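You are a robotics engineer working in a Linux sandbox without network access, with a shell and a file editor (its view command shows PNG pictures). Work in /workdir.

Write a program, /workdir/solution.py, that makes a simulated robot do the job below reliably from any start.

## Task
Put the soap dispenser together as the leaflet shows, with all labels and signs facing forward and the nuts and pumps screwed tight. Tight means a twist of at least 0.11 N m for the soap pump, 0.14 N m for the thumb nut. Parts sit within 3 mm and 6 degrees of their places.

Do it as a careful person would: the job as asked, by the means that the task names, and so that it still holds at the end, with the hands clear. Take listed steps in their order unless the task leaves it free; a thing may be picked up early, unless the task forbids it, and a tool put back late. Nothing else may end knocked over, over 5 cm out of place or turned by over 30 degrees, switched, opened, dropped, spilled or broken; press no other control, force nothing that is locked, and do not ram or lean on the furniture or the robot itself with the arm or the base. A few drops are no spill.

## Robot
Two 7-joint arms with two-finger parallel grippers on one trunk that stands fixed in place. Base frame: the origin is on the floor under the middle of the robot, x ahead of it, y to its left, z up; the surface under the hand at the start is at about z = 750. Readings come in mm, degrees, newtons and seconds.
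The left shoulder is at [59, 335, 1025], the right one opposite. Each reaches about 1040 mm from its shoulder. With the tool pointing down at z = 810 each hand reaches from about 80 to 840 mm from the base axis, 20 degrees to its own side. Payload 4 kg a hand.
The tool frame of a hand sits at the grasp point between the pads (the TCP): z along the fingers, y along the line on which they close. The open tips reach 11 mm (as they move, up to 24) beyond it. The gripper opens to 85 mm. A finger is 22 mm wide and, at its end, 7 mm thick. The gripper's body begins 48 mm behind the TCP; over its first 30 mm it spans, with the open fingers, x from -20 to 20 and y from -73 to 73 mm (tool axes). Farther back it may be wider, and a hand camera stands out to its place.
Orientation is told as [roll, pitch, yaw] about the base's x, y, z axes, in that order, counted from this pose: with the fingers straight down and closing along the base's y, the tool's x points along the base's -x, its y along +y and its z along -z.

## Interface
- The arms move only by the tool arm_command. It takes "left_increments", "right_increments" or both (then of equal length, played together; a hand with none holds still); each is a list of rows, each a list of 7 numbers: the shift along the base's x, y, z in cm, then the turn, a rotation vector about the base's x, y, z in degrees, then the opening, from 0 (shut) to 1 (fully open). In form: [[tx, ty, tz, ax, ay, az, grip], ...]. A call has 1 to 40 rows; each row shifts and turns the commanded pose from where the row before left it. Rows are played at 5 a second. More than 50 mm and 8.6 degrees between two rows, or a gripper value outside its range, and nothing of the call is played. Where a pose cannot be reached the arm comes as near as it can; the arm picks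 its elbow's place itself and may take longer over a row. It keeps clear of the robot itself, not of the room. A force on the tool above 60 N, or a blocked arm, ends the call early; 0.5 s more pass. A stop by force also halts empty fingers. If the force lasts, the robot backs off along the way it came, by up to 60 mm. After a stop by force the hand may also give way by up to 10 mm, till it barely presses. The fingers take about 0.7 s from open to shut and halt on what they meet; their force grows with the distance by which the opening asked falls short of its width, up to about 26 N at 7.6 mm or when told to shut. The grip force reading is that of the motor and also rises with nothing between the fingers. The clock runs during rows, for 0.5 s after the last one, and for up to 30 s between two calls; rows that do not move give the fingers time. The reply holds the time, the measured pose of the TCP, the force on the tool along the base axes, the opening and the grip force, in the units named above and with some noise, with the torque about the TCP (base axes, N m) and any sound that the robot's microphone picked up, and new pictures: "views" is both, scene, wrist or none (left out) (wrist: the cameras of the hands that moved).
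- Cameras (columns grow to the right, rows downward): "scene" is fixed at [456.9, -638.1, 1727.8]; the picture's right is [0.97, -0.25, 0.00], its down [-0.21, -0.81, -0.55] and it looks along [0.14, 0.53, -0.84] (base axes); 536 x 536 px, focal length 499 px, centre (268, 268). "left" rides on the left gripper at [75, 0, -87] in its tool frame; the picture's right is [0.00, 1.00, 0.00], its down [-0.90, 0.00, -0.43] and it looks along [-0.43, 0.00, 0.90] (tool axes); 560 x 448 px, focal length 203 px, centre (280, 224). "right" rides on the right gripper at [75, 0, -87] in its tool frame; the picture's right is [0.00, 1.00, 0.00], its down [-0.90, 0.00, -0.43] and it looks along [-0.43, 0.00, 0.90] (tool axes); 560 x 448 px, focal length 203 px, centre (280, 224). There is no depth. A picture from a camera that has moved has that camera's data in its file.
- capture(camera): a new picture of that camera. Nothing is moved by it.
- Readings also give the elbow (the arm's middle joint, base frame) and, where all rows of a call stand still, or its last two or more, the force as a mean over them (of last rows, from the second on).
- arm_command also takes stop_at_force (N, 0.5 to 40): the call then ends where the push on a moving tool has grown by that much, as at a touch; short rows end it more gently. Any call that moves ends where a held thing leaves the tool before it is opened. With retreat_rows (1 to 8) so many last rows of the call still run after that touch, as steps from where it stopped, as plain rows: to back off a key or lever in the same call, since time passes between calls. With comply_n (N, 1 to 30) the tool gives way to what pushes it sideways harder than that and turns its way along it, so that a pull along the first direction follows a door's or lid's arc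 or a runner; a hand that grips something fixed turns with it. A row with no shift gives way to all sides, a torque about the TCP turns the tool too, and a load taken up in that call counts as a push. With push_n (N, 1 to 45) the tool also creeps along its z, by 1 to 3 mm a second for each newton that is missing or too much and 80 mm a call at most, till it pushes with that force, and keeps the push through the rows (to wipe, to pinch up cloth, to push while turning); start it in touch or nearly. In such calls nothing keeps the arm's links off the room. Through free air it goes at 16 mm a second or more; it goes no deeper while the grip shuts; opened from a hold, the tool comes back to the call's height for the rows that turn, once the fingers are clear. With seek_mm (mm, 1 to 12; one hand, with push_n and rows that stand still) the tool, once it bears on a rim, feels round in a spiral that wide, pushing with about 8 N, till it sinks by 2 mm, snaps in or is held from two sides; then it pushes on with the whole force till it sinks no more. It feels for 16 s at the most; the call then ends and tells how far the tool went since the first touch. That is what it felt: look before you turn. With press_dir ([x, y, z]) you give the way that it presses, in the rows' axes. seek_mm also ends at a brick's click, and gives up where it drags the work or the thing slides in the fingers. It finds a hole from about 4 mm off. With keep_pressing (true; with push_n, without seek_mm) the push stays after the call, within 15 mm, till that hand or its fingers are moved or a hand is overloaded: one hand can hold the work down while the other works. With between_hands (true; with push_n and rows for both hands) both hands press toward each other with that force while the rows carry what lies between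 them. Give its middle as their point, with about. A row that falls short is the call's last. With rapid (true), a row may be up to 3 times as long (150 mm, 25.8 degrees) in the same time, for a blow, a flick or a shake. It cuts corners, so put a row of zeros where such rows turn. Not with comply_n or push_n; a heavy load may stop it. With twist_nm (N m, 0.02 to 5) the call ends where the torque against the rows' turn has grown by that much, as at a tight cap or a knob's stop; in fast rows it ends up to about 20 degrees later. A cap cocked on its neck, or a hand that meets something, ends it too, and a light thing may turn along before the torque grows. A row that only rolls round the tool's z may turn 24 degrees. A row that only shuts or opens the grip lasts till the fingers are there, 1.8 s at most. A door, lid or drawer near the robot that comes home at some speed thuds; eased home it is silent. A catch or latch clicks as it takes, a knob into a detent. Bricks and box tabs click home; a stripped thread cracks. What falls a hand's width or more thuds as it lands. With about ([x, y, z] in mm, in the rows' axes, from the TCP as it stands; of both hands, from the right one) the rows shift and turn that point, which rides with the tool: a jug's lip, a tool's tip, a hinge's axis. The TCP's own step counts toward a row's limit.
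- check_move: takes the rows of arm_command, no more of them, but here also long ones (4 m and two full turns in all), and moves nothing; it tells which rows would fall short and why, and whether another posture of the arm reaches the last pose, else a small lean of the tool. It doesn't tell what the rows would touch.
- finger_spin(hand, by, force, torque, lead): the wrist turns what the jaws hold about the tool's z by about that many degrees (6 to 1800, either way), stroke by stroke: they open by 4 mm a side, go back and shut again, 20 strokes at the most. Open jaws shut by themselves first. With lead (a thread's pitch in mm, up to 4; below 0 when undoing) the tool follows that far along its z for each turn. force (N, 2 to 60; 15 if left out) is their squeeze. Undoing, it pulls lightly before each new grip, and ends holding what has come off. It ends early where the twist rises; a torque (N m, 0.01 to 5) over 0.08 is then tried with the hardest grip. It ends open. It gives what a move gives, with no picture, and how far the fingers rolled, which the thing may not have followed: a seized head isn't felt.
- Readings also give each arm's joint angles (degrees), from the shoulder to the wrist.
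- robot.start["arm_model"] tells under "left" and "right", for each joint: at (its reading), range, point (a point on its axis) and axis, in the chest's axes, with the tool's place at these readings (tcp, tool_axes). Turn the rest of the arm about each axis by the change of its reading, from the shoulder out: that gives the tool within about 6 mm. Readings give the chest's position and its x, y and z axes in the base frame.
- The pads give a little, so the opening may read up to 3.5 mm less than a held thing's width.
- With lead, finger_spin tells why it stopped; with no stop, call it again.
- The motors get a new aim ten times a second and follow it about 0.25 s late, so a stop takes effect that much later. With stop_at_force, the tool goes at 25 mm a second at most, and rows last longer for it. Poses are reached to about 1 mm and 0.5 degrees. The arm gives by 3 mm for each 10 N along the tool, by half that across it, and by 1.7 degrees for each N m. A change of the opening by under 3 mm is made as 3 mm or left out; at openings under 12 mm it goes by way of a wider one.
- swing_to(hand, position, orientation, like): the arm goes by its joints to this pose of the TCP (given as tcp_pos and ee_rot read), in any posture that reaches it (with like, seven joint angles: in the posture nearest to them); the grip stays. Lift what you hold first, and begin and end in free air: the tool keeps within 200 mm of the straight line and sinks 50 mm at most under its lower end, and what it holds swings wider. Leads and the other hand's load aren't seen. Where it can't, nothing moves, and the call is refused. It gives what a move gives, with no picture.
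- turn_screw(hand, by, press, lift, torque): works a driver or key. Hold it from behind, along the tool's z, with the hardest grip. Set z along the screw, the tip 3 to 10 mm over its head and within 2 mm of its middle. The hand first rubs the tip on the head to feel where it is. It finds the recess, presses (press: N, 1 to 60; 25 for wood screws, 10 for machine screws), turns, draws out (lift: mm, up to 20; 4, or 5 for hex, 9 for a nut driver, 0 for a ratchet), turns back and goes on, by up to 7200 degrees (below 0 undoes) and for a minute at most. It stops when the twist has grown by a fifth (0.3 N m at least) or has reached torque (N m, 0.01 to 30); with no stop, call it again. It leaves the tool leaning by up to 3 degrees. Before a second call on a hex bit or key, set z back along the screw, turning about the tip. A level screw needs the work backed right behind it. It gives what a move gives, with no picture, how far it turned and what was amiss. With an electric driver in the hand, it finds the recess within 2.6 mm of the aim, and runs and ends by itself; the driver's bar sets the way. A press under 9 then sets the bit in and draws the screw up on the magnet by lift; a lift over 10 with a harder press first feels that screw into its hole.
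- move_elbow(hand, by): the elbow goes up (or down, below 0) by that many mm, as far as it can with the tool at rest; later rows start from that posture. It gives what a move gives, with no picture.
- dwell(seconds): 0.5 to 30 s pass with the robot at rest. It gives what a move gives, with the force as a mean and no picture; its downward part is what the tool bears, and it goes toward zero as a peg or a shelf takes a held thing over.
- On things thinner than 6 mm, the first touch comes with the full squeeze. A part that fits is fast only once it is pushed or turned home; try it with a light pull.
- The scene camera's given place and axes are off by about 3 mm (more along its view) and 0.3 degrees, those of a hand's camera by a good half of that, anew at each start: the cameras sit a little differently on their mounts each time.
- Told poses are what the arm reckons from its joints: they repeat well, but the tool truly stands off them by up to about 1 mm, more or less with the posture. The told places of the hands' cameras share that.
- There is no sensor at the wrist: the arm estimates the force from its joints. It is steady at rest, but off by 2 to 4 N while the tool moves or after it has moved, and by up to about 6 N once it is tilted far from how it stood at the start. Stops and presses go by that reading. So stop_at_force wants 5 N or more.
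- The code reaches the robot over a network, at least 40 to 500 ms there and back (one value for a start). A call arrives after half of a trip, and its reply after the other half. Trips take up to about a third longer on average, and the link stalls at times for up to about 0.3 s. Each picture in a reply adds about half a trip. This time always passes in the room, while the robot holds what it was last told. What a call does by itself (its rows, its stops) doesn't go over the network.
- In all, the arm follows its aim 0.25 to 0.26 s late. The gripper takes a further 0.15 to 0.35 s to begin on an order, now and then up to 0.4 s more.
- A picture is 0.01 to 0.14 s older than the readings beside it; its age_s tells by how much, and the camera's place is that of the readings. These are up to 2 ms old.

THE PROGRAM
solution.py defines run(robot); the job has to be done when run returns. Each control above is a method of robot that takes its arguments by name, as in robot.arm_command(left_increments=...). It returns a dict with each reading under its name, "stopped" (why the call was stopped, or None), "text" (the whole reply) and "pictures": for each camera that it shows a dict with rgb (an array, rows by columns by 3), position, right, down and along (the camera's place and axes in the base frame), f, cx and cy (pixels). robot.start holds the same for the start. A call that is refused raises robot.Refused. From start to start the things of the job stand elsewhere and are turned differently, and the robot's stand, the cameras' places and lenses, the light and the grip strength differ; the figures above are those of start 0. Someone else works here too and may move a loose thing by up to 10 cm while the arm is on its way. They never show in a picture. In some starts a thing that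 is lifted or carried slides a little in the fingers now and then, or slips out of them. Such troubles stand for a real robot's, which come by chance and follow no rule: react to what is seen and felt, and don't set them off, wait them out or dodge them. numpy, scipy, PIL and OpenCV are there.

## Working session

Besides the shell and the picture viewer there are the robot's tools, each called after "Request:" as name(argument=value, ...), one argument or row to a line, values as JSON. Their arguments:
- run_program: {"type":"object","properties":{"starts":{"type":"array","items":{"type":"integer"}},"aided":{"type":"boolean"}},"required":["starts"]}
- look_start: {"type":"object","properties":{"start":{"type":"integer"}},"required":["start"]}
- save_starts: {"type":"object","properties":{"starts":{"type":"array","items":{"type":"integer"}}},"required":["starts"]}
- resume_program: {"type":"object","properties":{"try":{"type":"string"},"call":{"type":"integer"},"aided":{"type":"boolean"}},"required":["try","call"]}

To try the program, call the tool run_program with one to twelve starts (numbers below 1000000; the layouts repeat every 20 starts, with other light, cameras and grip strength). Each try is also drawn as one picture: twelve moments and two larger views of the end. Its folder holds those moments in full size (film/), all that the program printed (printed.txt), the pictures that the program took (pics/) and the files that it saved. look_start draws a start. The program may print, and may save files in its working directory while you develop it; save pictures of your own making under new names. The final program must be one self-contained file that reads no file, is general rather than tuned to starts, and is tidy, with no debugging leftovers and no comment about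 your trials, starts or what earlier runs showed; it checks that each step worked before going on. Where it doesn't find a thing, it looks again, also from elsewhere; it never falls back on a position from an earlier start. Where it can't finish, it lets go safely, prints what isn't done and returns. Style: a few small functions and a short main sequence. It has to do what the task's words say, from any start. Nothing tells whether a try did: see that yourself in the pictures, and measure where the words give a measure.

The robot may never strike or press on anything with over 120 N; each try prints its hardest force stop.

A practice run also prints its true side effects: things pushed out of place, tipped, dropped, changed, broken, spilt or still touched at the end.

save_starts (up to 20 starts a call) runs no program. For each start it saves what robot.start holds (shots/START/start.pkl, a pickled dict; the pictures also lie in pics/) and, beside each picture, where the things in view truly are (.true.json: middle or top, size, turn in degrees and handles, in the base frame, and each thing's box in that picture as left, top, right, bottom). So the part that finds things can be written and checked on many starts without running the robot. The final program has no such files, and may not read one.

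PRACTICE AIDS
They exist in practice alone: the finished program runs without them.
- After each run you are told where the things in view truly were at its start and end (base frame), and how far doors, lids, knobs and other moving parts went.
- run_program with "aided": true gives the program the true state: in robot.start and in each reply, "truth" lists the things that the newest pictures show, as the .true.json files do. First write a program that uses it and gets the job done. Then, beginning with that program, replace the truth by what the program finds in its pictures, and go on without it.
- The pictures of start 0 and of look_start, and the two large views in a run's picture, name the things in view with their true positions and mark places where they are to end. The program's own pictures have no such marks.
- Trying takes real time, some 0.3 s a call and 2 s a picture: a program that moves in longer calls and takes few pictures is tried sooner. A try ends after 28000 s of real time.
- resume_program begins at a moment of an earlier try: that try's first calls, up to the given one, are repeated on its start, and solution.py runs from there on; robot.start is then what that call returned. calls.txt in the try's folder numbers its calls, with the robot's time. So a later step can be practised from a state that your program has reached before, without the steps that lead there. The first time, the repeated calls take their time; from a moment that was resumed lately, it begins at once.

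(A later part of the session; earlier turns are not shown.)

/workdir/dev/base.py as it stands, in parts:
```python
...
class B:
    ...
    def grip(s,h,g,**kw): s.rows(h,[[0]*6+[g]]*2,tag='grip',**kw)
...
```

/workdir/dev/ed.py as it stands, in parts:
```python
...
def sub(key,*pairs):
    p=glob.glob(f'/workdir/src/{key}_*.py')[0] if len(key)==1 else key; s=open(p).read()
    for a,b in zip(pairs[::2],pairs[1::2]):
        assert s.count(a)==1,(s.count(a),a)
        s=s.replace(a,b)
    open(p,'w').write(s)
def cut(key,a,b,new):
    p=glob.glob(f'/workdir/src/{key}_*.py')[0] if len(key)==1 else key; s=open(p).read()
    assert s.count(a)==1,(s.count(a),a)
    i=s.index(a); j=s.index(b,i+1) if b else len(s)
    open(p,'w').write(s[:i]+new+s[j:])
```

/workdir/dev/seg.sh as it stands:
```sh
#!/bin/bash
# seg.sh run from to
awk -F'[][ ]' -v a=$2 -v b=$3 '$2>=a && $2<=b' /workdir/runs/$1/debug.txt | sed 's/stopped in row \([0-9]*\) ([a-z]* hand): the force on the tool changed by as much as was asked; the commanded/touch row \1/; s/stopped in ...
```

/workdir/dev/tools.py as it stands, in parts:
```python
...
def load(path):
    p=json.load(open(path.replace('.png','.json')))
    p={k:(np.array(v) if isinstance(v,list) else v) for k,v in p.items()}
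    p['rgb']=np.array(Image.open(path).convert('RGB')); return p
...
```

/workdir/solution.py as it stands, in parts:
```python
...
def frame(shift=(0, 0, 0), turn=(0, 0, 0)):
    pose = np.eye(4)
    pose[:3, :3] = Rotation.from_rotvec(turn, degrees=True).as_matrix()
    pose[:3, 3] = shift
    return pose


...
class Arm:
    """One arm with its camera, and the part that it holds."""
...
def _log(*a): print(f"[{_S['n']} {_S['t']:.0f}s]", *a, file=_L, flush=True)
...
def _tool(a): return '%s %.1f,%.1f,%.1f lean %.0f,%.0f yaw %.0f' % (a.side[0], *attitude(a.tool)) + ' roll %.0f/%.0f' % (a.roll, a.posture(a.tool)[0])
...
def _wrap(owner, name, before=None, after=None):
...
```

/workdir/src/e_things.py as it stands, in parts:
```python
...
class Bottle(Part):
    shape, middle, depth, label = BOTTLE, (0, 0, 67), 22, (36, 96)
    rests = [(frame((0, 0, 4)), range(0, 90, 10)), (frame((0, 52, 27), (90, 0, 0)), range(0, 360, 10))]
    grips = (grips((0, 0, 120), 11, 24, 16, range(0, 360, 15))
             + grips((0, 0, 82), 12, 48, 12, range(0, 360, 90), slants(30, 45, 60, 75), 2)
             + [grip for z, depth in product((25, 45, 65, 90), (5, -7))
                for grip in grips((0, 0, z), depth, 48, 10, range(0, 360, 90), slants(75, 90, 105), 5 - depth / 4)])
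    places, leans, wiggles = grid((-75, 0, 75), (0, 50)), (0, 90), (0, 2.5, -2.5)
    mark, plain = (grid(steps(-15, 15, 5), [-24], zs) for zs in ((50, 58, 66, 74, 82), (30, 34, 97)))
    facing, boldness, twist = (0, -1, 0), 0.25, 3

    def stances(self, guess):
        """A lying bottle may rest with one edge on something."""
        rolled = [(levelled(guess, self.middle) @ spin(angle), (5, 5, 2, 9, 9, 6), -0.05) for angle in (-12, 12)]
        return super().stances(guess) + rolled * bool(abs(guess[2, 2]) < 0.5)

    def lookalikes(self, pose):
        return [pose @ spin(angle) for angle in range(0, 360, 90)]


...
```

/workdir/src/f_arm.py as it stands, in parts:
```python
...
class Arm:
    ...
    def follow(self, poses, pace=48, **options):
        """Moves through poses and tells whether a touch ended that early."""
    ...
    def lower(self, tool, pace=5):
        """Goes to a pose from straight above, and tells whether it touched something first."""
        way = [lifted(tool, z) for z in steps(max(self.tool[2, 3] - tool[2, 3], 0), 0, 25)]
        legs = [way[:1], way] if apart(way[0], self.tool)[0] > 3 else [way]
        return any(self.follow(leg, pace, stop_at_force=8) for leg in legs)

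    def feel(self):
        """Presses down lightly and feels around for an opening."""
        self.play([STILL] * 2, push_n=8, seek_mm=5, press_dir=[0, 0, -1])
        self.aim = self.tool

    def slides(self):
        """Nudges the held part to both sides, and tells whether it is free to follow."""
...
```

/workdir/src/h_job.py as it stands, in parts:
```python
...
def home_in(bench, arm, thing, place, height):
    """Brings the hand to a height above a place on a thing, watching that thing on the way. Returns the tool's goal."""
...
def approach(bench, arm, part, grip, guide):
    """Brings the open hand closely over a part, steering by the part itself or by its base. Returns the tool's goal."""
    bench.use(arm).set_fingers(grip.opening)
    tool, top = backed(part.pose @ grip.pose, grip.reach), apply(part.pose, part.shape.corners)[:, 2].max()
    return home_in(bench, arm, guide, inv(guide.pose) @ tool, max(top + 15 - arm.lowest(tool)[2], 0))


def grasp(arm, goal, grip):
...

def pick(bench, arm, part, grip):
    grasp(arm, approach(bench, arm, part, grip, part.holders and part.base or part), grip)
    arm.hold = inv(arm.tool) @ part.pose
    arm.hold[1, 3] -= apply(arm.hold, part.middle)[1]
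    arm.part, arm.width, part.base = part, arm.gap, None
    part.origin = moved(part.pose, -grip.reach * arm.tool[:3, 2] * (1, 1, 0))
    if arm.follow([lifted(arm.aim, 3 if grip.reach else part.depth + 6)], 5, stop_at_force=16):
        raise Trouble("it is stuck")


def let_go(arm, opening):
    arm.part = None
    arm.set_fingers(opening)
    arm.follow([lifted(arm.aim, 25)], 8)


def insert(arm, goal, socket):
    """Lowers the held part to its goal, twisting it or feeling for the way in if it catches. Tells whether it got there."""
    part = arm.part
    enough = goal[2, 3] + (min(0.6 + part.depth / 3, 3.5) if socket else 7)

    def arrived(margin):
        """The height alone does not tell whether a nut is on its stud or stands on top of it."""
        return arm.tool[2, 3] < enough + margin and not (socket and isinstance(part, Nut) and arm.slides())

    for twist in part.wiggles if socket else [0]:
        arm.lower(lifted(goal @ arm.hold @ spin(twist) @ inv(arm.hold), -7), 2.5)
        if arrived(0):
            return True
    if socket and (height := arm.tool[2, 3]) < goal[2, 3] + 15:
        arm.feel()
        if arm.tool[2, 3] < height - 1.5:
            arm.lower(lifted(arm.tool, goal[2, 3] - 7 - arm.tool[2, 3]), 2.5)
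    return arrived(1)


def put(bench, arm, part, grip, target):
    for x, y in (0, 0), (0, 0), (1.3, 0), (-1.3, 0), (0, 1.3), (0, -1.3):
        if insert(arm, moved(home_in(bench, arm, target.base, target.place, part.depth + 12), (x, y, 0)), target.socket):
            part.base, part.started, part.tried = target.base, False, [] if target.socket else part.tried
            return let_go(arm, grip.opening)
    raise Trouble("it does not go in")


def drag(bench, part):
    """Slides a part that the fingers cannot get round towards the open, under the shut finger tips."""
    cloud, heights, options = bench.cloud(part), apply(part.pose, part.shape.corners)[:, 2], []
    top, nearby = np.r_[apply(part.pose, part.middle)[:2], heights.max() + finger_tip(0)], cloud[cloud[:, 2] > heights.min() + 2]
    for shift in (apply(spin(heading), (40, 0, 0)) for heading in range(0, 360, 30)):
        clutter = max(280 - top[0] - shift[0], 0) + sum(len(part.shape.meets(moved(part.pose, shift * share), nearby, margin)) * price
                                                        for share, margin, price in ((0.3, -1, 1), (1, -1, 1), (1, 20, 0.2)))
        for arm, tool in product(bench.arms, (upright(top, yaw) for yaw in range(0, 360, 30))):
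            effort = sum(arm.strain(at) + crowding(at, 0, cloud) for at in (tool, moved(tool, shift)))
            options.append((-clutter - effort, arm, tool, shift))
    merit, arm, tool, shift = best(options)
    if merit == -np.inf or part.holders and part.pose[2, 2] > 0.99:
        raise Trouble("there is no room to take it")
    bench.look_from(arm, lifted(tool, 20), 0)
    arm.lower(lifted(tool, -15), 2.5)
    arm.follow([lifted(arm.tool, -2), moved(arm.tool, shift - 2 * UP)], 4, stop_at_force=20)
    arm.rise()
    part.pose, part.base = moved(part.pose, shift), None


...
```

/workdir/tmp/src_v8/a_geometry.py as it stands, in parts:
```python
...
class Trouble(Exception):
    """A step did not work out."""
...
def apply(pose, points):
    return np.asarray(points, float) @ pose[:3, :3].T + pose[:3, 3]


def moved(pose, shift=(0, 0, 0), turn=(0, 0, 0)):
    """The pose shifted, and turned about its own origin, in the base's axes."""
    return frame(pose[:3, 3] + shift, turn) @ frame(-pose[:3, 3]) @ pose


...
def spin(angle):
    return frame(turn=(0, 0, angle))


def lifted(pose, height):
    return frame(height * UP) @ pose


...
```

```bash
cd /workdir && dev/seg.sh 058_start101 55 74 230 | grep -v "find\|orient"; dev/seg.sh 058_start101 110 146 230 | grep -v "orient"; dev/seg.sh 058_start101 183 192 230 | grep -v "orient"; sed -n 1,77p src/b_shapes.py
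```

```text
[57 154s]  look l 450.6,-175.4,1081.4 lean -5,-4 yaw 43 roll -78/-82 held ERR [ 0.6 -0.1 -0.3] y4 T6
[61 165s]  look l 458.2,-187.9,928.3 lean -0,-0 yaw 43 roll -76/-81 held ERR [ 0.1 -0.8  0.2] y4 T1
[61 165s]  insert goal 458.0,-187.4,894.6 aim err [-0.  -0.5 -0. ] [-0.3 -0.   0.1]
[62 168s]    > l touch row 12  [457.7, -187.3, 912.7] F [-0.6, 0.9, 0.6] [-0.13, -0.25, 0.06] gap 23.1
[63 170s]    > l touch row 6 p [458.1, -187.4, 911.8] F [0.0, 0.6, -0.6] [-0.11, -0.1, -0.03] gap 23.1
[64 172s]    > l touch row 4 p [458.4, -187.3, 914.0] F [0.9, 1.2, -1.4] [-0.19, -0.11, -0.09] gap 23.1
[64 172s]  inserted False [ 0.4  0.1 19.4] [-0.2  0.4 -2.4]
[67 175s]  look l 450.2,-177.1,1082.1 lean -5,-4 yaw 43 roll -78/-82 held ERR [ 0.4 -1.1  0.4] y4 T6
[71 186s]  look l 458.0,-188.0,927.7 lean -0,-0 yaw 43 roll -76/-81 held ERR [ 0.1 -0.4 -0.4] y4 T0
[71 186s]  insert goal 457.8,-187.4,894.6 aim err [ 0.  -0.4 -0.5] [-0.  -0.1 -0.1]
[72 190s]    > l touch row 12  [457.3, -187.9, 912.8] F [0.5, 0.3, 1.1] [0.07, 0.11, 0.2] gap 23.1
[73 193s]    > l touch row 13  [458.1, -187.4, 894.6] F [-0.6, -0.5, 0.4] [-0.03, -0.02, 0.06] gap 23.1
[73 193s]  inserted True [ 0.3 -0.   0. ] [-0.  -0.   2.3]
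[73 193s]  let go l 458.1,-187.4,894.6 lean 0,-0 yaw 45 roll -73/-78 -70.0,15.7,12.0 y2.3 t0.0
[112 282s]  look l 455.7,-115.7,1083.6 lean 0,-0 yaw 65 roll -61/-63 held ERR [ 1.  -0.4 -0.6] y2 T0
[112 282s]   find stand 1 v True q 0.78/0.78 n1 471.9,-116.8,750.0 y92.0 t0.0 ERR [1.9 0.2 0.5] y-0 T0 0.1s
[115 292s]  look l 455.5,-117.1,930.0 lean 0,-0 yaw 65 roll -58/-62 held ERR [ 0.8  0.2 -0.2] y6 T0
[115 292s]   find stand 2 v True q 0.79/0.79 n1 471.5,-117.0,750.0 y91.9 t0.0 ERR [1.5 0.  0.5] y-0 T0 0.2s
[115 292s]  insert goal 455.3,-117.5,895.7 aim err [-0.   0.2  0.3] [ 0.1 -0.  -0.2]
[116 295s]    > l touch row 11  [455.3, -117.5, 914.9] F [1.0, -0.1, 0.5] [-0.02, -0.01, 0.05] gap 23.7
[117 297s]    > l touch row 6 p [455.2, -117.7, 913.7] F [0.4, -0.7, 0.9] [0.06, -0.08, 0.04] gap 23.7
[118 298s]    > l touch row 5 p [455.7, -116.8, 915.8] F [0.6, -0.6, -0.7] [-0.08, -0.13, 0.01] gap 23.7
[118 298s]  inserted False [ 0.4  0.7 20.1] [-0.5  0.1 -2.3]
[121 302s]  look l 455.0,-117.6,1084.1 lean 0,-1 yaw 64 roll -61/-64 held ERR [ 0.8 -0.3 -0.1] y6 T0
[121 302s]   find stand 1 v True q 0.78/0.78 n1 471.8,-116.9,750.0 y92.0 t0.0 ERR [1.8 0.1 0.5] y-0 T0 0.1s
[124 311s]  look l 455.7,-118.0,929.9 lean -0,-0 yaw 65 roll -58/-62 held ERR [ 1.1  0.1 -0.3] y5 T0
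[124 311s]   find stand 2 v True q 0.79/0.79 n1 471.5,-117.0,750.0 y91.9 t0.0 ERR [ 1.5 -0.   0.5] y-0 T0 0.2s
[124 311s]  insert goal 455.3,-117.6,895.7 aim err [ 0.1 -0.5  0.2] [ 0.  -0.1 -0.1]
[125 315s]    > l touch row 12  [455.0, -117.6, 914.8] F [0.5, -0.1, -0.4] [-0.18, -0.04, 0.14] gap 23.7
[126 316s]    > l touch row 5 p [455.8, -117.9, 913.2] F [-0.7, 0.9, 0.6] [-0.21, -0.32, 0.18] gap 23.7
[127 318s]    > l touch row 4 p [455.4, -117.1, 915.7] F [-0.6, 1.2, -1.8] [-0.23, -0.14, 0.08] gap 23.7
[127 318s]  inserted False [ 0.1  0.5 20. ] [-0.5  0.1 -2.6]
[130 321s]  look l 455.5,-117.8,1083.8 lean -0,-0 yaw 65 roll -61/-64 held ERR [ 0.8  0.2 -0.4] y5 T0
[130 321s]   find stand 1 v True q 0.79/0.79 n1 471.3,-117.1,750.0 y91.9 t0.0 ERR [ 1.3 -0.1  0.5] y-0 T0 0.1s
[133 331s]  look l 455.4,-117.8,929.3 lean 0,-0 yaw 65 roll -58/-61 held ERR [ 0.7 -0.7  0.1] y4 T0
[133 331s]   find stand 2 v True q 0.80/0.80 n1 471.4,-117.0,750.0 y92.0 t0.0 ERR [ 1.4 -0.   0.5] y-0 T0 0.2s
[133 331s]  insert goal 456.5,-117.6,895.7 aim err [ 0.2 -0.2 -0.2] [ 0.1 -0.1  0.1]
[134 334s]    > l touch row 11  [455.6, -118.0, 914.2] F [0.9, -0.9, 0.4] [0.06, 0.08, -0.08] gap 23.7
[135 336s]    > l touch row 5 p [456.3, -117.8, 913.2] F [-0.8, -1.0, 1.0] [-0.19, 0.0, -0.09] gap 23.7
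[136 337s]    > l touch row 5 p [457.3, -116.5, 914.7] F [-1.4, -1.3, 0.8] [0.12, 0.01, -0.21] gap 24.1
[136 337s]  inserted False [ 0.8  1.1 19. ] [ 0.1  0.2 -2.1]
[139 341s]  look l 455.3,-117.9,1083.5 lean -0,-0 yaw 65 roll -61/-64 held ERR [ 1.8  0.  -0.7] y4 T1
[139 341s]   find stand 1 v True q 0.79/0.79 n1 471.3,-117.2,750.0 y92.0 t0.0 ERR [ 1.3 -0.2  0.5] y-0 T0 0.1s
[142 351s]  look l 455.0,-118.2,929.2 lean -0,-0 yaw 65 roll -58/-62 held ERR [1.5 0.7 0. ] y4 T1
[142 351s]   find stand 2 v True q 0.80/0.80 n1 471.2,-117.1,750.0 y92.0 t0.0 ERR [ 1.2 -0.1  0.5] y0 T0 0.2s
[142 351s]  insert goal 453.6,-117.7,895.7 aim err [-0.  -0.3 -0.2] [-0.1 -0.1 -0.2]
[143 354s]    > l touch row 12  [454.2, -118.1, 913.1] F [0.4, 0.2, -0.4] [0.0, -0.03, 0.26] gap 23.7
[144 357s]    > l touch row 12  [453.8, -117.1, 895.4] F [2.1, 0.5, -0.4] [-0.1, 0.04, 0.15] gap 23.7
[144 357s]  inserted True [ 0.2  0.6 -0.3] [-0.3  0.   2.1]
[144 357s]  let go l 453.8,-117.1,895.4 lean -0,-0 yaw 67 roll -55/-59 -0.1,17.2,11.7 y2.1 t0.3
[185 452s]  look l 451.5,-45.7,1083.8 lean -0,-0 yaw 44 roll -82/-87 held ERR [0.9 0.5 0.3] y3 T0
[185 452s]   find stand 1 v True q 0.77/0.77 n1 471.3,-116.4,750.0 y92.0 t0.0 ERR [1.3 0.6 0.5] y-0 T0 0.1s
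[188 462s]  look l 452.4,-46.8,929.1 lean -0,-0 yaw 44 roll -80/-86 held ERR [ 0.8  0.2 -0.4] y3 T0
[188 462s]   find stand 2 v True q 0.78/0.78 n1 471.2,-117.1,750.0 y92.0 t0.0 ERR [ 1.2 -0.1  0.5] y-0 T0 0.2s
[188 462s]  insert goal 452.5,-48.0,895.0 aim err [-0.2  0.3  0.2] [-0.2 -0.1 -0.2]
[189 465s]    > l touch row 12  [452.2, -47.9, 913.0] F [-0.2, -0.6, -0.3] [-0.05, -0.18, 0.01] gap 23.1
[190 468s]    > l touch row 11  [452.7, -48.0, 895.0] F [0.4, -0.8, 0.5] [0.18, -0.22, 0.04] gap 23.1
[190 468s]  inserted True [ 0.2 -0.  -0. ] [0.2 0.2 2.5]
[190 468s]  let go l 452.7,-48.0,895.0 lean 0,0 yaw 46 roll -77/-83 70.5,16.3,12.0 y2.5 t0.3


# ---------------------------------------------------------------- the things (origin below, front along -y)

STAND, BOTTLE, PLATE, NUT, PUMP, SIGN, BOARD, RACK, REST, LEAFLET = (Shape() for _ in range(10))


def draw_things():
    STAND.box(0, 0, 0, 11.6, 144.1, 49.3, drawn=False)
    BOTTLE.box(0, 0, 0, 105, 24, 24, 4)
    BOTTLE.rod(0, 0, 105, 135, 12)
    BOTTLE.ring(0, 0, 135, 9.8)
    PLATE.box(0, 0, 0, 8, 140, 22)
    NUT.rod(0, 0, 0, 13.4, 11.1, 2)
    PUMP.rod(0, 0, 0, 18, 16.2, 1.3)
    PUMP.rod(0, 0, 18, 28, 4.5, rims=False)
    PUMP.rod(0, 0, 28, 45.8, 12, 1.2)
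    PUMP.ring(0, 0, 45.8, 11.1)
    PUMP.box(0, -21.5, 38, 43.6, 4, 9.5, 0.8)
    PUMP.line((-2.7, -30.5, 43.6), (2.7, -30.5, 43.6))
    PUMP.rod(0, 0, -98, 0, 2.5)
    SIGN.box(0, 0, 0, 27.8, 25.8, 2)
    BOARD.box(0, 0, 0, 8, 114.3, 99.3, 1)
    RACK.box(0, 0, 0, 8, 109.3, 99.3, 1)
    RACK.box(0, 40, 110, 118, 105, 20)
    REST.box(0, 0, 0, 8, 129.3, 32, 1)
    for k in (-1, 0, 1):
        STAND.socket(70 * k, 16, 12, 34, 24.6, 24.6, 2)
        STAND.socket(70 * k, -35, 12, 20, 26.6, 2.6, 1.5)
        BOARD.socket(72 * k, -75, 8, 16, 26.6, 2.6, 1.5)
        PLATE.ring(70 * k, 0, 8, 13.5)
    for k in (-1, 1):
        STAND.line((-142, 49.3 * k, 11.6), (142, 49.3 * k, 11.6))
        STAND.line((144.1 * k, -47, 11.6), (144.1 * k, 47, 11.6))
        STAND.rod(125 * k, 16, 12, 118, 6)
        STAND.rod(125 * k, 16, 118, 135, 3)
        PLATE.ring(125 * k, 0, 8, 3.8)
        PUMP.line((2.7 * k, -13, 43.6), (2.7 * k, -29.5, 43.6))
        RACK.box(102.3 * k, 40, 8, 110, 2.7, 20)
        REST.box(100 * k, 0, 8, 20, 5, 30, drawn=False)
    for x in (-210, -101, 0, 101, 210):
        LEAFLET.line((x, -96.2, 5), (x, -27, 125))
    for z in (5, 125):
        LEAFLET.line((-210, 0.577 * z - 99, z), (210, 0.577 * z - 99, z))
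    for z in range(0, 260, 20):
        LEAFLET.box(0, 0.577 * z - 81, z, z + 20, 209, 5, drawn=False)


draw_things()


def finger_tip(gap):
    """How far the finger tips reach beyond the tool's origin."""
    return np.sqrt(57.5 ** 2 - (gap / 2 - 5.7) ** 2) - 33


@lru_cache(maxsize=None)
def hand_shape(gap, whole=False):
    """The gripper with the edges of its pads; the whole one also has its camera and the wrist."""
    hand, tip = Shape(), finger_tip(gap)
    hand.box(0, 0, -112, -48, 22, 45, drawn=False)
    for k in (-1, 1):
        y = k * gap / 2
        hand.box(0, y + 3.7 * k, tip - 37.2, tip - 0.5, 10.5, 3.3, drawn=False)
        hand.box(0, y + 10.5 * k, tip - 46, tip - 7, 9, 4, drawn=False)
        hand.box(0, y + 17 * k, tip - 68, tip - 40, 15, 15, drawn=False)
        hand.box(0, y / 2 + 33 * k, tip - 96, tip - 48, 21, gap / 8 + 22, drawn=False)
        hand.line((-7, y, tip + 0.1), (7, y, tip + 0.1))
        hand.line((11, y + 2 * k, tip - 37.5), (11, y + 5.5 * k, tip - 37.5))
        for x, out in ((-11, 0), (11, 1.45), (11, 6.5)):
            hand.line((x, y + out * k, tip - 32), (x, y + out * k, tip - 4))
    if whole:
        hand.rod(0, 0, -150, -97, 39)
        hand.rod(0, 0, -350, -150, 48)
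        hand.box(24, 0, -120, -79, 80, 20, drawn=False)
        hand.box(55, 0, -165, -120, 30, 46, drawn=False)
    return hand
```

```bash
cd /workdir && cat dev/ed.py && python3 - <<'E'
import sys; sys.path.insert(0,'dev')
from ed import *
sub('e','(0, 90), (0, 2.5, -2.5)','(0, 90), (0, 2.5, -2.5, 5, -5)')
cut('h','def pick(','def let_go(','''def draw_out(arm, distance, **options):
    """Lifts the held part a little. If it hangs on to something, it is set back, to be let go there."""
    start = arm.tool
    if arm.follow([lifted(arm.aim, distance)], 5, **options) or arm.reply[f"{arm.side}_ft_force"][2] < -8:
        arm.part = None
        arm.follow([start], 5)
        raise Trouble("it is stuck")


def pick(bench, arm, part, grip):
    grasp(arm, approach(bench, arm, part, grip, part.holders and part.base or part), grip)
    arm.hold = inv(arm.tool) @ part.pose
    arm.hold[1, 3] -= apply(arm.hold, part.middle)[1]
    arm.part, arm.width, part.base = part, arm.gap, None
    part.origin = moved(part.pose, -grip.reach * arm.tool[:3, 2] * (1, 1, 0))
    draw_out(arm, 3 if grip.reach else part.depth + 6, stop_at_force=16)


''')
cut('h','def insert(','def drag(','''def insert(arm, goal, socket):
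    """Lowers the held part to its goal, twisting it or feeling for the way in if it catches. Tells whether it got there.
    A nut that stands on top of its stud is nearly as low as one that is on it, but it slides."""
    part = arm.part
    enough = goal[2, 3] + (min(0.6 + part.depth / 3, 3.5) if socket else 7)
    for twist in part.wiggles if socket else [0]:
        arm.lower(lifted(goal @ arm.hold @ spin(twist) @ inv(arm.hold), -7), 2.5)
        if arm.tool[2, 3] < enough and not (socket and isinstance(part, Nut) and arm.slides()):
            return True
    if socket and (height := arm.tool[2, 3]) < goal[2, 3] + 15:
        arm.feel()
        if arm.tool[2, 3] < height - 1.5:
            arm.lower(lifted(arm.tool, goal[2, 3] - 7 - arm.tool[2, 3]), 2.5)
    return arm.tool[2, 3] < enough + 1


def put(bench, arm, part, grip, target):
    for x, y in (0, 0), (0, 0), (1.3, 0), (-1.3, 0), (0, 1.3), (0, -1.3):
        if insert(arm, moved(home_in(bench, arm, target.base, target.place, part.depth + 12), (x, y, 0)), target.socket):
            part.base, part.started, part.tried = target.base, False, [] if target.socket else part.tried
            return let_go(arm, grip.opening)
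        draw_out(arm, 12)
    raise Trouble("it does not go in")


''')
E
grep -n "def draw_out" -A12 src/h_job.py | head -30; cat build.sh dev/mkresume.py dev/stop.py
```

```text
import glob
def sub(key,*pairs):
    p=glob.glob(f'/workdir/src/{key}_*.py')[0] if len(key)==1 else key; s=open(p).read()
    for a,b in zip(pairs[::2],pairs[1::2]):
        assert s.count(a)==1,(s.count(a),a)
        s=s.replace(a,b)
    open(p,'w').write(s)
def cut(key,a,b,new):
    p=glob.glob(f'/workdir/src/{key}_*.py')[0] if len(key)==1 else key; s=open(p).read()
    assert s.count(a)==1,(s.count(a),a)
    i=s.index(a); j=s.index(b,i+1) if b else len(s)
    open(p,'w').write(s[:i]+new+s[j:])
39:def draw_out(arm, distance, **options):
40-    """Lifts the held part a little. If it hangs on to something, it is set back, to be let go there."""
41-    start = arm.tool
42-    if arm.follow([lifted(arm.aim, distance)], 5, **options) or arm.reply[f"{arm.side}_ft_force"][2] < -8:
43-        arm.part = None
44-        arm.follow([start], 5)
45-        raise Trouble("it is stuck")
46-
47-
48-def pick(bench, arm, part, grip):
49-    grasp(arm, approach(bench, arm, part, grip, part.holders and part.base or part), grip)
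50-    arm.hold = inv(arm.tool) @ part.pose
51-    arm.hold[1, 3] -= apply(arm.hold, part.middle)[1]
#!/bin/bash
cd /workdir; cat src/[a-h]_*.py > solution.py
for f in "$@"; do cat dev/$f.py >> solution.py; done
python3 -m py_compile solution.py && rm -rf __pycache__; wc -l solution.py
"""mkresume.py run 'part name' : appends the state at the start of that part to solution.py and prints the call"""
import sys,pickle,base64
m=pickle.load(open(f'/workdir/runs/{sys.argv[1]}/looks.pkl','rb'))['marks']
n,st=[(n,s) for n,s in m.items() if s["name"]==sys.argv[2]][int(sys.argv[3]) if len(sys.argv)>3 else 0]
open('/workdir/solution.py','a').write(f'''
import base64
_st = _pickle.loads(base64.b64decode({base64.b64encode(pickle.dumps(st))!r})); _S['n'] = {n}
_survey = Bench.survey
def _restore(b):
    Bench.survey = _survey; T = {{t.name: t for t in b.things}}
    for a, s in zip(b.arms, _st['arms']): vars(a).update(s)
    for t, s in zip(b.things, _st['things']): vars(t).update(s); t.base = T.get(s['base'])
    _S['skip'] = [p.name for p in b.parts][:[p.name for p in b.parts].index(_st['name'])]
    return True
Bench.survey = _restore
_persist = persist
def persist(b, name, *a): return name in _S.get('skip', ()) or _persist(b, name, *a)
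''')
print('call',n)

_persist2 = persist
def persist(b, name, *a):
    if name == _STOP: raise SystemExit
    return _persist2(b, name, *a)
```

```bash
cd /workdir && ./build.sh debug && python3 dev/mkresume.py 058_start101 'right thumb nut' && cat dev/stop.py >> solution.py && cat >> solution.py <<'E'
_STOP = 'shampoo pump'
_pick3 = pick; _NU = [(-2.2, 0, 2.6)]
def pick(b, a, p, g):
    _pick3(b, a, p, g)
    if isinstance(p, Nut) and _NU: a.hold = frame(_NU.pop()) @ a.hold
Arm.check_hold = lambda a, v: setattr(v, 'load', [(a.part.shape, a.part.pose)])
_insert3 = insert; _NO = [1]
def insert(a, g, s):
    r = _insert3(a, g, s)
    return r and not (_NO and _NO.pop())
_wrap(_G, 'draw_out', after=lambda r, a, *k, **o: _log(' drawn out', _tool(a), a.reply[a.side + '_ft_force']))
E
python3 -m py_compile solution.py
```

```text
1479 solution.py
call 381
```

Request:
resume_program(
  try="058_start101",
  call=380,
  aided=true,
)

```text
start 101: the program ran to its end; ended at 1266 s after 133 calls; force stops 0; side effects: none; picture: runs/059_start101/film.png
truly, at the start (base frame, mm): dispenser stand middle [470.0, -117.0, 817.0], turned 92.0 degrees; shampoo refill middle [533.0, 130.0, 825.0], turned -83.0 degrees; shampoo sign middle [427.0, 207.0, 772.0], turned -89.0 degrees; conditioner refill middle [541.0, 287.0, 825.0], turned -94.0 degrees; conditioner sign middle [428.0, 135.0, 772.0], turned -89.0 degrees; body wash refill middle [562.0, 209.0, 825.0], turned -86.0 degrees; body wash sign middle [426.0, 279.0, 772.0], turned -89.0 degrees; lock plate middle [600.0, -83.0, 774.0], turned -83.0 degrees; soap pump middle [543.0, -345.0, 842.0], turned -99.0 degrees; soap pump middle [533.0, -414.0, 842.0], turned -99.0 degrees; soap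 pump middle [522.0, -483.0, 842.0], turned -99.0 degrees; thumb nut middle [582.0, -524.0, 765.0], turned 60.0 degrees; thumb nut middle [417.0, -482.0, 765.0], turned 130.0 degrees; refill board middle [502.0, 208.0, 758.0], turned -89.0 degrees; pump board middle [501.0, -409.0, 809.0], turned -99.0 degrees; plate rest middle [600.0, -83.0, 760.0], turned -83.0 degrees
truly, at the end (base frame, mm): dispenser stand middle [469.0, -116.0, 817.0], turned 91.0 degrees; shampoo refill middle [456.0, -186.0, 829.0], turned 90.0 degrees; shampoo sign middle [427.0, 207.0, 772.0], turned -89.0 degrees; conditioner refill middle [454.0, -117.0, 829.0], turned 92.0 degrees; conditioner sign middle [428.0, 135.0, 772.0], turned -89.0 degrees; body wash refill middle [540.0, -13.0, 780.0], turned -176.0 degrees; body wash sign middle [426.0, 279.0, 772.0], turned -89.0 degrees; lock plate middle [454.0, -117.0, 872.0], turned -89.0 degrees; soap pump middle [543.0, -345.0, 842.0], turned -99.0 degrees; soap pump middle [533.0, -414.0, 842.0], turned -99.0 degrees; soap pump middle [522.0, -483.0, 842.0], turned -99.0 degrees; thumb nut middle [451.0, 8.0, 883.0], turned -131.0 degrees; thumb nut middle [457.0, -242.0, 883.0], turned -108.0 degrees; plate rest middle [601.0, -83.0, 760.0], turned -84.0 degrees; refill board middle [502.0, 208.0, 758.0], turned -89.0 degrees; pump board middle [501.0, -409.0, 809.0], turned -99.0 degrees
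le(bench) if persist(bench, "survey", bench.survey) else bench.parts
              ~~~~~~~~^^^^^^^
  File "solution.py", line 1385, in assemble
    if isinstance(part, kind) and part in waiting and persist(bench, part.name, partial(advance, bench, part)):
                                                      ~~~~~~~^^^^^^^^^^^^^^^^^^^^^^^^^^^^^^^^^^^^^^^^^^^^^^^^^
  File "solution.py", line 1496, in persist
    if name == _STOP: raise SystemExit
                      ^^^^^^^^^^^^^^^^
SystemExit
```

View /workdir/runs/059_start101/film.png

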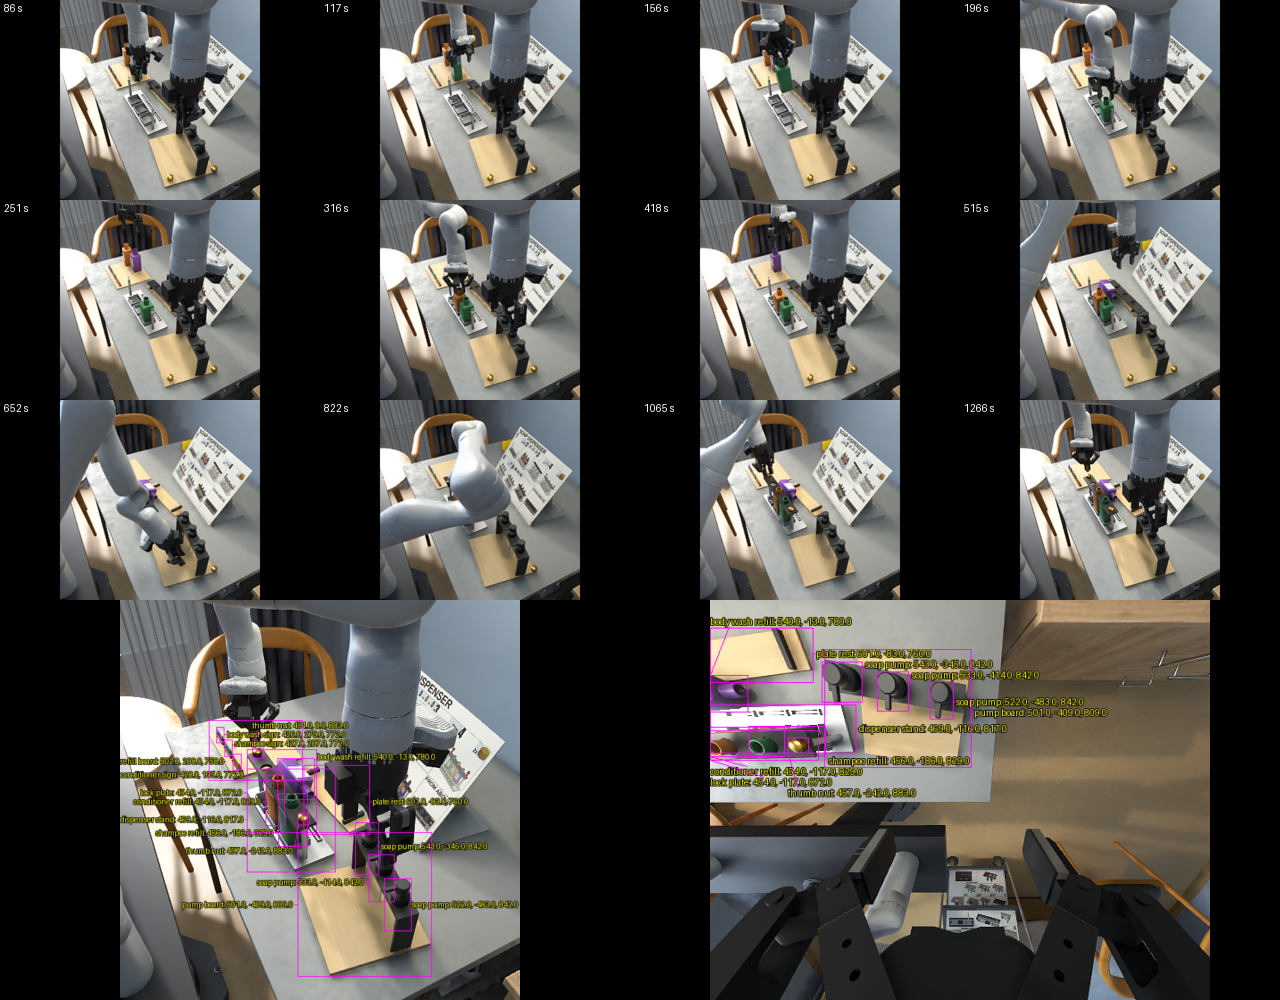

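```bash
cd /workdir && dev/seg.sh 059_start101 381 440 230 | grep -v "orient"; python3 - <<'E'
import pickle
for run in '058_start101','059_start101':
    d=pickle.load(open(f'runs/{run}/looks.pkl','rb')); last=None
    for l in d['looks']:
        t=[(t['centre'],t['tilt']) for t in l['truth'] if t['name']=='body wash refill']
        if t and t!=last and l['n']>185: print(run,l['n'],t); last=t
E
```

```text
[381 0s] ===== survey
[382 958s] ===== done survey True
[382 958s] ===== right thumb nut
[382 958s]  let go r 459.4,-242.0,973.9 lean 0,0 yaw 131 roll -70/-70 None
[386 964s]  look r 552.0,-575.1,974.9 lean 0,0 yaw 58 roll -95/-101
[388 971s]  look r 574.2,-463.0,974.5 lean -0,-0 yaw -82 roll 88/107
[388 971s]   find pump board 2 v True q 0.88/0.88 n1 501.8,-408.3,750.0 y-98.5 t0.0 ERR [0.8 0.7 0. ] y1 T0 0.1s
[388 971s]   find right thumb nut 2 v True q 0.93/0.93 n1 582.9,-523.5,758.0 y0.2 t0.0 ERR [0.9 0.5 0. ] y-60 T0 0.2s
[388 971s] IN_PLACE right thumb nut False [-536.3 -112.9 -118. ] [ -0.    0.  -91.8]
[388 971s] IN_PLACE right thumb nut False [-536.3 -112.9 -118. ] [ -0.    0.  -91.6]
[388 971s] IN_PLACE right thumb nut False [-536.3 -112.9 -118. ] [ -0.    0.  -91.6]
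[388 971s] PLAN right thumb nut right grip [  0.5  -0.8  29.8  13.    7.5 120. ]  to stand 125.0,16.0,132.5 y90.0 t0.0 rolls -36 60 7.3s
[391 989s]  look r 584.5,-523.8,974.4 lean 13,8 yaw 121 roll -40/-39
[391 989s]   find right thumb nut 1 v True q 0.80/0.80 n1 583.1,-523.2,758.0 y0.3 t0.0 ERR [1.1 0.8 0. ] y-60 T0 0.1s
[394 999s]  look r 583.7,-523.4,810.3 lean 13,7 yaw 120 roll -39/-37
[394 999s]   find right thumb nut 2 v True q 0.77/0.77 n1 582.5,-523.0,758.0 y0.3 t0.0 ERR [0.5 1.  0. ] y-60 T0 0.2s
[397 1004s]  drawn out r 582.7,-523.9,793.6 lean 13,8 yaw 120 roll -39/-37 [0.1, -0.7, -1.3]
[397 1004s]  picked right thumb nut r 582.7,-523.9,793.6 lean 13,8 yaw 120 roll -39/-37 gap 21.6
[400 1012s]  look r 448.6,11.1,980.4 lean -13,-8 yaw -58 roll 46/63 held ERR [ 1.5 -1.9 -0.3] y-59 T1
[400 1012s]   find stand 1 v True q 0.61/0.61 n1 471.5,-115.3,750.0 y92.3 t0.0 ERR [1.5 1.7 0.5] y0 T0 0.1s
[403 1017s]  look r 448.8,11.7,925.5 lean -13,-8 yaw -58 roll 43/61 held ERR [ 1.7 -1.2 -1.2] y-59 T1
[403 1017s]   find stand 2 v True q 0.59/0.59 n1 471.8,-115.4,750.0 y92.3 t0.0 ERR [1.8 1.6 0.5] y0 T0 0.2s
[403 1017s]  insert goal 448.9,11.8,913.2 aim err [ 0.1 -0.2 -0.4] [ 0.1 -0.1  0.2]
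[404 1020s]    > r touch row 9  [448.7, 11.8, 914.7] F [0.0, -0.6, -0.8] [0.04, -0.1, 0.21] gap 21.6
[405 1032s]    > r stopped in row 2 (right hand): it sank and bears again, or is held from two sides; the commanded pos the right tool went since the first touch: [2.3, -2.6, -4.1] [451.2, 9.4, 910.7] F [-0.1, -1.1, -0.7] [0.04, -
[406 1033s]  inserted True [ 2.2 -2.3 -2.5] [-0.3  0.4  0.3]
[407 1035s]  drawn out r 451.3,10.0,918.5 lean -13,-8 yaw -57 roll 44/61 [0.8, 0.9, -1.0]
[410 1038s]  look r 448.4,11.9,980.3 lean -13,-8 yaw -58 roll 48/63 held ERR [ 1.4 -2.1 -2.4] y-56 T2
[410 1038s]   find stand 1 v True q 0.57/0.57 n1 472.4,-114.4,750.0 y93.0 t0.0 ERR [3.4 2.6 0.5] y2 T0 0.1s
[413 1043s]  look r 448.2,11.8,925.5 lean -13,-8 yaw -57 roll 44/61 held ERR [ 2.2 -2.2 -2.2] y-56 T2
[413 1043s]   find stand 2 v True q 0.55/0.55 n1 473.8,-114.3,750.0 y93.5 t0.0 ERR [4.8 2.7 0.5] y3 T0 0.1s
[413 1043s]  insert goal 448.1,12.4,913.2 aim err [ 0.2 -0.5 -0.4] [ 0.  -0.2 -0.1]
[414 1046s]    > r touch row 9  [447.9, 12.4, 913.8] F [-0.1, 0.4, 0.4] [-0.09, -0.05, 0.07] gap 21.6
[417 1051s]  SLIDES True [ 2.2  1.  -0.2] [-2.  -2.  -0.3] [-0.1 -0.5 -0.3]
[418 1062s]    > r stopped in row 2 (right hand): it sank and bears again, or is held from two sides; the commanded pos the right tool went since the first touch: [2.9, -3.3, -4.0] [450.7, 8.7, 909.4] F [0.0, 0.9, -0.7] [-0.07, -0
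[419 1063s]  inserted True [ 2.6 -3.7 -3.9] [1.  0.5 0.3]
[419 1063s]  let go r 450.7,8.7,909.3 lean -12,-8 yaw -56 roll 45/62 121.7,13.9,128.5 y90.3 t1.1
[424 1074s]  look r 482.0,-46.7,975.2 lean 0,0 yaw 118 roll -102/-102
[426 1081s]  look r 398.6,29.0,975.5 lean 0,-0 yaw -22 roll 78/105
[426 1081s]   find stand 2 v True q 0.53/0.63 n3 470.5,-115.6,750.0 y91.7 t0.0 ERR [1.5 1.4 0.5] y1 T0 4.0s
[426 1081s]   find right thumb nut 2 v True q 0.69/0.69 n1 451.1,8.5,881.8 y-178.0 t0.0 ERR [ 0.1  0.5 -0.2] y-55 T0 0.2s
[426 1081s] IN_PLACE right thumb nut True [-0.4 -0.4  5.8] [ 0.   0.  90.3]
[426 1081s] IN_PLACE right thumb nut True [-0.  -0.   6.1] [ 0.   0.  89.8]
[426 1081s] IN_PLACE right thumb nut True [-0.  -0.   6.1] [ 0.   0.  89.8]
[426 1081s] SCREW_NUT right thumb nut [-0.  -0.   6.1] [ 0.   0.  89.8]
[433 1100s]  look l 450.6,9.9,972.9 lean 0,0 yaw 132 roll -4/-3
[433 1100s]   find stand 1 v True q 0.80/0.80 n1 470.7,-116.6,750.0 y91.5 t0.0 ERR [1.7 0.4 0.5] y0 T0 0.1s
[436 1105s]  look l 451.8,7.8,933.8 lean -0,-0 yaw 132 roll -4/-2
[436 1105s]   find stand 2 v True q 0.80/0.80 n1 470.6,-116.6,750.0 y91.5 t0.0 ERR [1.6 0.4 0.5] y1 T0 0.2s
058_start101 188 [([452.0, -47.0, 864.0], 0)]
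058_start101 195 [([452.0, -47.0, 829.0], 0)]
058_start101 275 [([452.0, -48.0, 829.0], 0)]
058_start101 386 [([452.0, -47.0, 829.0], 0)]
058_start101 416 [([448.0, -26.0, 889.0], 17)]
058_start101 426 [([555.0, -499.0, 829.0], 0)]
059_start101 386 [([540.0, -14.0, 780.0], 90)]
```

```bash
cd /workdir && ./build.sh debug && python3 dev/mkresume.py 058_start101 'right thumb nut' && cat dev/stop.py >> solution.py && cat >> solution.py <<'E'
_STOP = 'shampoo pump'
_insert3 = insert; _NO = [1]
def insert(a, g, s):
    r = _insert3(a, g, s)
    if r and _NO and _NO.pop():
        t = a.aim
        a.follow([lifted(t @ a.hold @ spin(-k) @ inv(a.hold), -1.5) for k in range(0, 101, 10)])
        return False
    return r
_wrap(_G, 'draw_out', after=lambda r, a, *k, **o: _log(' drawn out', _tool(a), a.reply[a.side + '_ft_force']))
E
python3 -m py_compile solution.py
```

```text
1479 solution.py
call 381
```

Request:
resume_program(
  try="058_start101",
  call=380,
  aided=true,
)

```text
start 101: the program ran to its end; ended at 1233 s after 124 calls; force stops 0; side effects: none; picture: runs/060_start101/film.png
truly, at the start (base frame, mm): dispenser stand middle [470.0, -117.0, 817.0], turned 92.0 degrees; shampoo refill middle [533.0, 130.0, 825.0], turned -83.0 degrees; shampoo sign middle [427.0, 207.0, 772.0], turned -89.0 degrees; conditioner refill middle [541.0, 287.0, 825.0], turned -94.0 degrees; conditioner sign middle [428.0, 135.0, 772.0], turned -89.0 degrees; body wash refill middle [562.0, 209.0, 825.0], turned -86.0 degrees; body wash sign middle [426.0, 279.0, 772.0], turned -89.0 degrees; lock plate middle [600.0, -83.0, 774.0], turned -83.0 degrees; soap pump middle [543.0, -345.0, 842.0], turned -99.0 degrees; soap pump middle [533.0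, -414.0, 842.0], turned -99.0 degrees; soap pump middle [522.0, -483.0, 842.0], turned -99.0 degrees; thumb nut middle [582.0, -524.0, 765.0], turned 60.0 degrees; thumb nut middle [417.0, -482.0, 765.0], turned 130.0 degrees; refill board middle [502.0, 208.0, 758.0], turned -89.0 degrees; pump board middle [501.0, -409.0, 809.0], turned -99.0 degrees; plate rest middle [600.0, -83.0, 760.0], turned -83.0 degrees
truly, at the end (base frame, mm): dispenser stand middle [470.0, -116.0, 817.0], turned 91.0 degrees; shampoo refill middle [456.0, -186.0, 829.0], turned 90.0 degrees; shampoo sign middle [427.0, 207.0, 772.0], turned -89.0 degrees; conditioner refill middle [455.0, -117.0, 829.0], turned 92.0 degrees; conditioner sign middle [428.0, 135.0, 772.0], turned -89.0 degrees; body wash refill middle [540.0, -14.0, 780.0], turned -176.0 degrees; body wash sign middle [426.0, 279.0, 772.0], turned -89.0 degrees; lock plate middle [455.0, -117.0, 872.0], turned -89.0 degrees; soap pump middle [543.0, -345.0, 842.0], turned -99.0 degrees; soap pump middle [533.0, -414.0, 842.0], turned -99.0 degrees; soap pump middle [522.0, -483.0, 842.0], turned -99.0 degrees; thumb nut middle [452.0, 8.0, 883.0], turned -128.0 degrees; thumb nut middle [458.0, -242.0, 883.0], turned -108.0 degrees; plate rest middle [601.0, -83.0, 760.0], turned -84.0 degrees; refill board middle [502.0, 208.0, 758.0], turned -89.0 degrees; pump board middle [501.0, -409.0, 809.0], turned -99.0 degrees
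right thumb nut: it is stuck
le(bench) if persist(bench, "survey", bench.survey) else bench.parts
              ~~~~~~~~^^^^^^^
  File "solution.py", line 1385, in assemble
    if isinstance(part, kind) and part in waiting and persist(bench, part.name, partial(advance, bench, part)):
                                                      ~~~~~~~^^^^^^^^^^^^^^^^^^^^^^^^^^^^^^^^^^^^^^^^^^^^^^^^^
  File "solution.py", line 1496, in persist
    if name == _STOP: raise SystemExit
                      ^^^^^^^^^^^^^^^^
SystemExit
```

```bash
cd /workdir; dev/seg.sh 060_start101 397 600 200 | grep -v "orient\|IN_PLACE" | head -50
```

```text
[397 1004s]  drawn out r 583.1,-524.0,792.9 lean 13,7 yaw 118 roll -41/-38 [0.1, -0.5, -1.3]
[397 1004s]  picked right thumb nut r 583.1,-524.0,792.9 lean 13,7 yaw 118 roll -41/-38 gap 21.6
[400 1012s]  look r 450.9,8.5,978.0 lean -13,-8 yaw -58 roll 47/63 held ERR [-0.3  1.4  1.4] y-60 T1
[400 1012s]   find stand 1 v True q 0.63/0.63 n1 471.6,-114.8,750.0 y92.2 t0.0 ERR [1.6 2.2 0.5] y0 T0 0.1s
[403 1017s]  look r 450.1,10.3,923.8 lean -13,-8 yaw -58 roll 43/61 held ERR [-0.3  1.3  1.2] y-60 T1
[403 1017s]   find stand 2 v True q 0.60/0.60 n1 471.7,-114.9,750.0 y92.4 t0.0 ERR [1.7 2.1 0.5] y0 T0 0.2s
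[403 1017s]  insert goal 449.8,10.3,911.1 aim err [ 0.1 -0.1 -0.1] [-0.   0.2 -0.1]
[404 1020s]    > r touch row 9  [450.0, 10.1, 911.8] F [-0.4, 0.6, 0.1] [-0.08, -0.05, 0.09] gap 21.6
[407 1026s]  SLIDES False [0.2 0.1 0. ] [-0.1  0.   0. ] [ 0.   0.  -0.1]
[407 1026s]  inserted True [ 0.2 -0.2  0.6] [0.1 0.2 0.2]
[410 1033s] TROUBLE it is stuck @ draw_out<put<advance<persist<persist<persist
[410 1033s]  let go r 452.6,9.5,912.1 lean -6,14 yaw -158 roll -31/-20 None
[415 1042s]  look r 479.3,-47.4,974.4 lean 0,0 yaw 118 roll -102/-102
[417 1049s]  look r 395.8,27.7,974.6 lean 0,-0 yaw -22 roll 77/104
[417 1049s]   find right thumb nut 2 v True q 0.54/0.54 n13 452.1,7.0,884.8 y83.1 t0.0 ERR [ 1.1 -1.   2.8] y-59 T0 2.2s
[417 1049s] SCREW_NUT right thumb nut [-0.4 -0.4  5.9] [-0.   0.  -9.3]
[424 1067s]  look l 450.7,9.8,973.2 lean 0,-0 yaw 133 roll -3/-1
[424 1067s]   find stand 1 v True q 0.81/0.81 n1 470.9,-116.2,750.0 y91.6 t0.0 ERR [1.9 0.8 0.5] y-0 T0 0.1s
[427 1072s]  look l 452.2,7.9,933.6 lean 0,-0 yaw 133 roll -3/-1
[427 1072s]   find stand 2 v True q 0.81/0.81 n1 470.9,-116.4,750.0 y91.6 t0.0 ERR [1.9 0.6 0.5] y-0 T0 0.2s
[497 1218s]  let go l 452.3,7.4,902.5 lean 0,0 yaw 106 roll -11/-27 None
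[499 1221s]  clinch [451.4   8.2 889.4]
[505 1233s] FINAL nut 0.6
[505 1233s]  screwed l 450.9,9.0,938.5 lean -0,-0 yaw 64 roll -73/-70
[505 1233s] ===== done right thumb nut True
[505 1233s] Traceback (most recent call last):
[505 1233s] END cpu 17
```

```bash
cd /workdir && ./build.sh debug && rm -rf tmp/src_v9 && cp -r src tmp/src_v9 && df -h . | tail -1
```

```text
1479 solution.py
/dev/vda        252G  3.9G   78G   5% /
```

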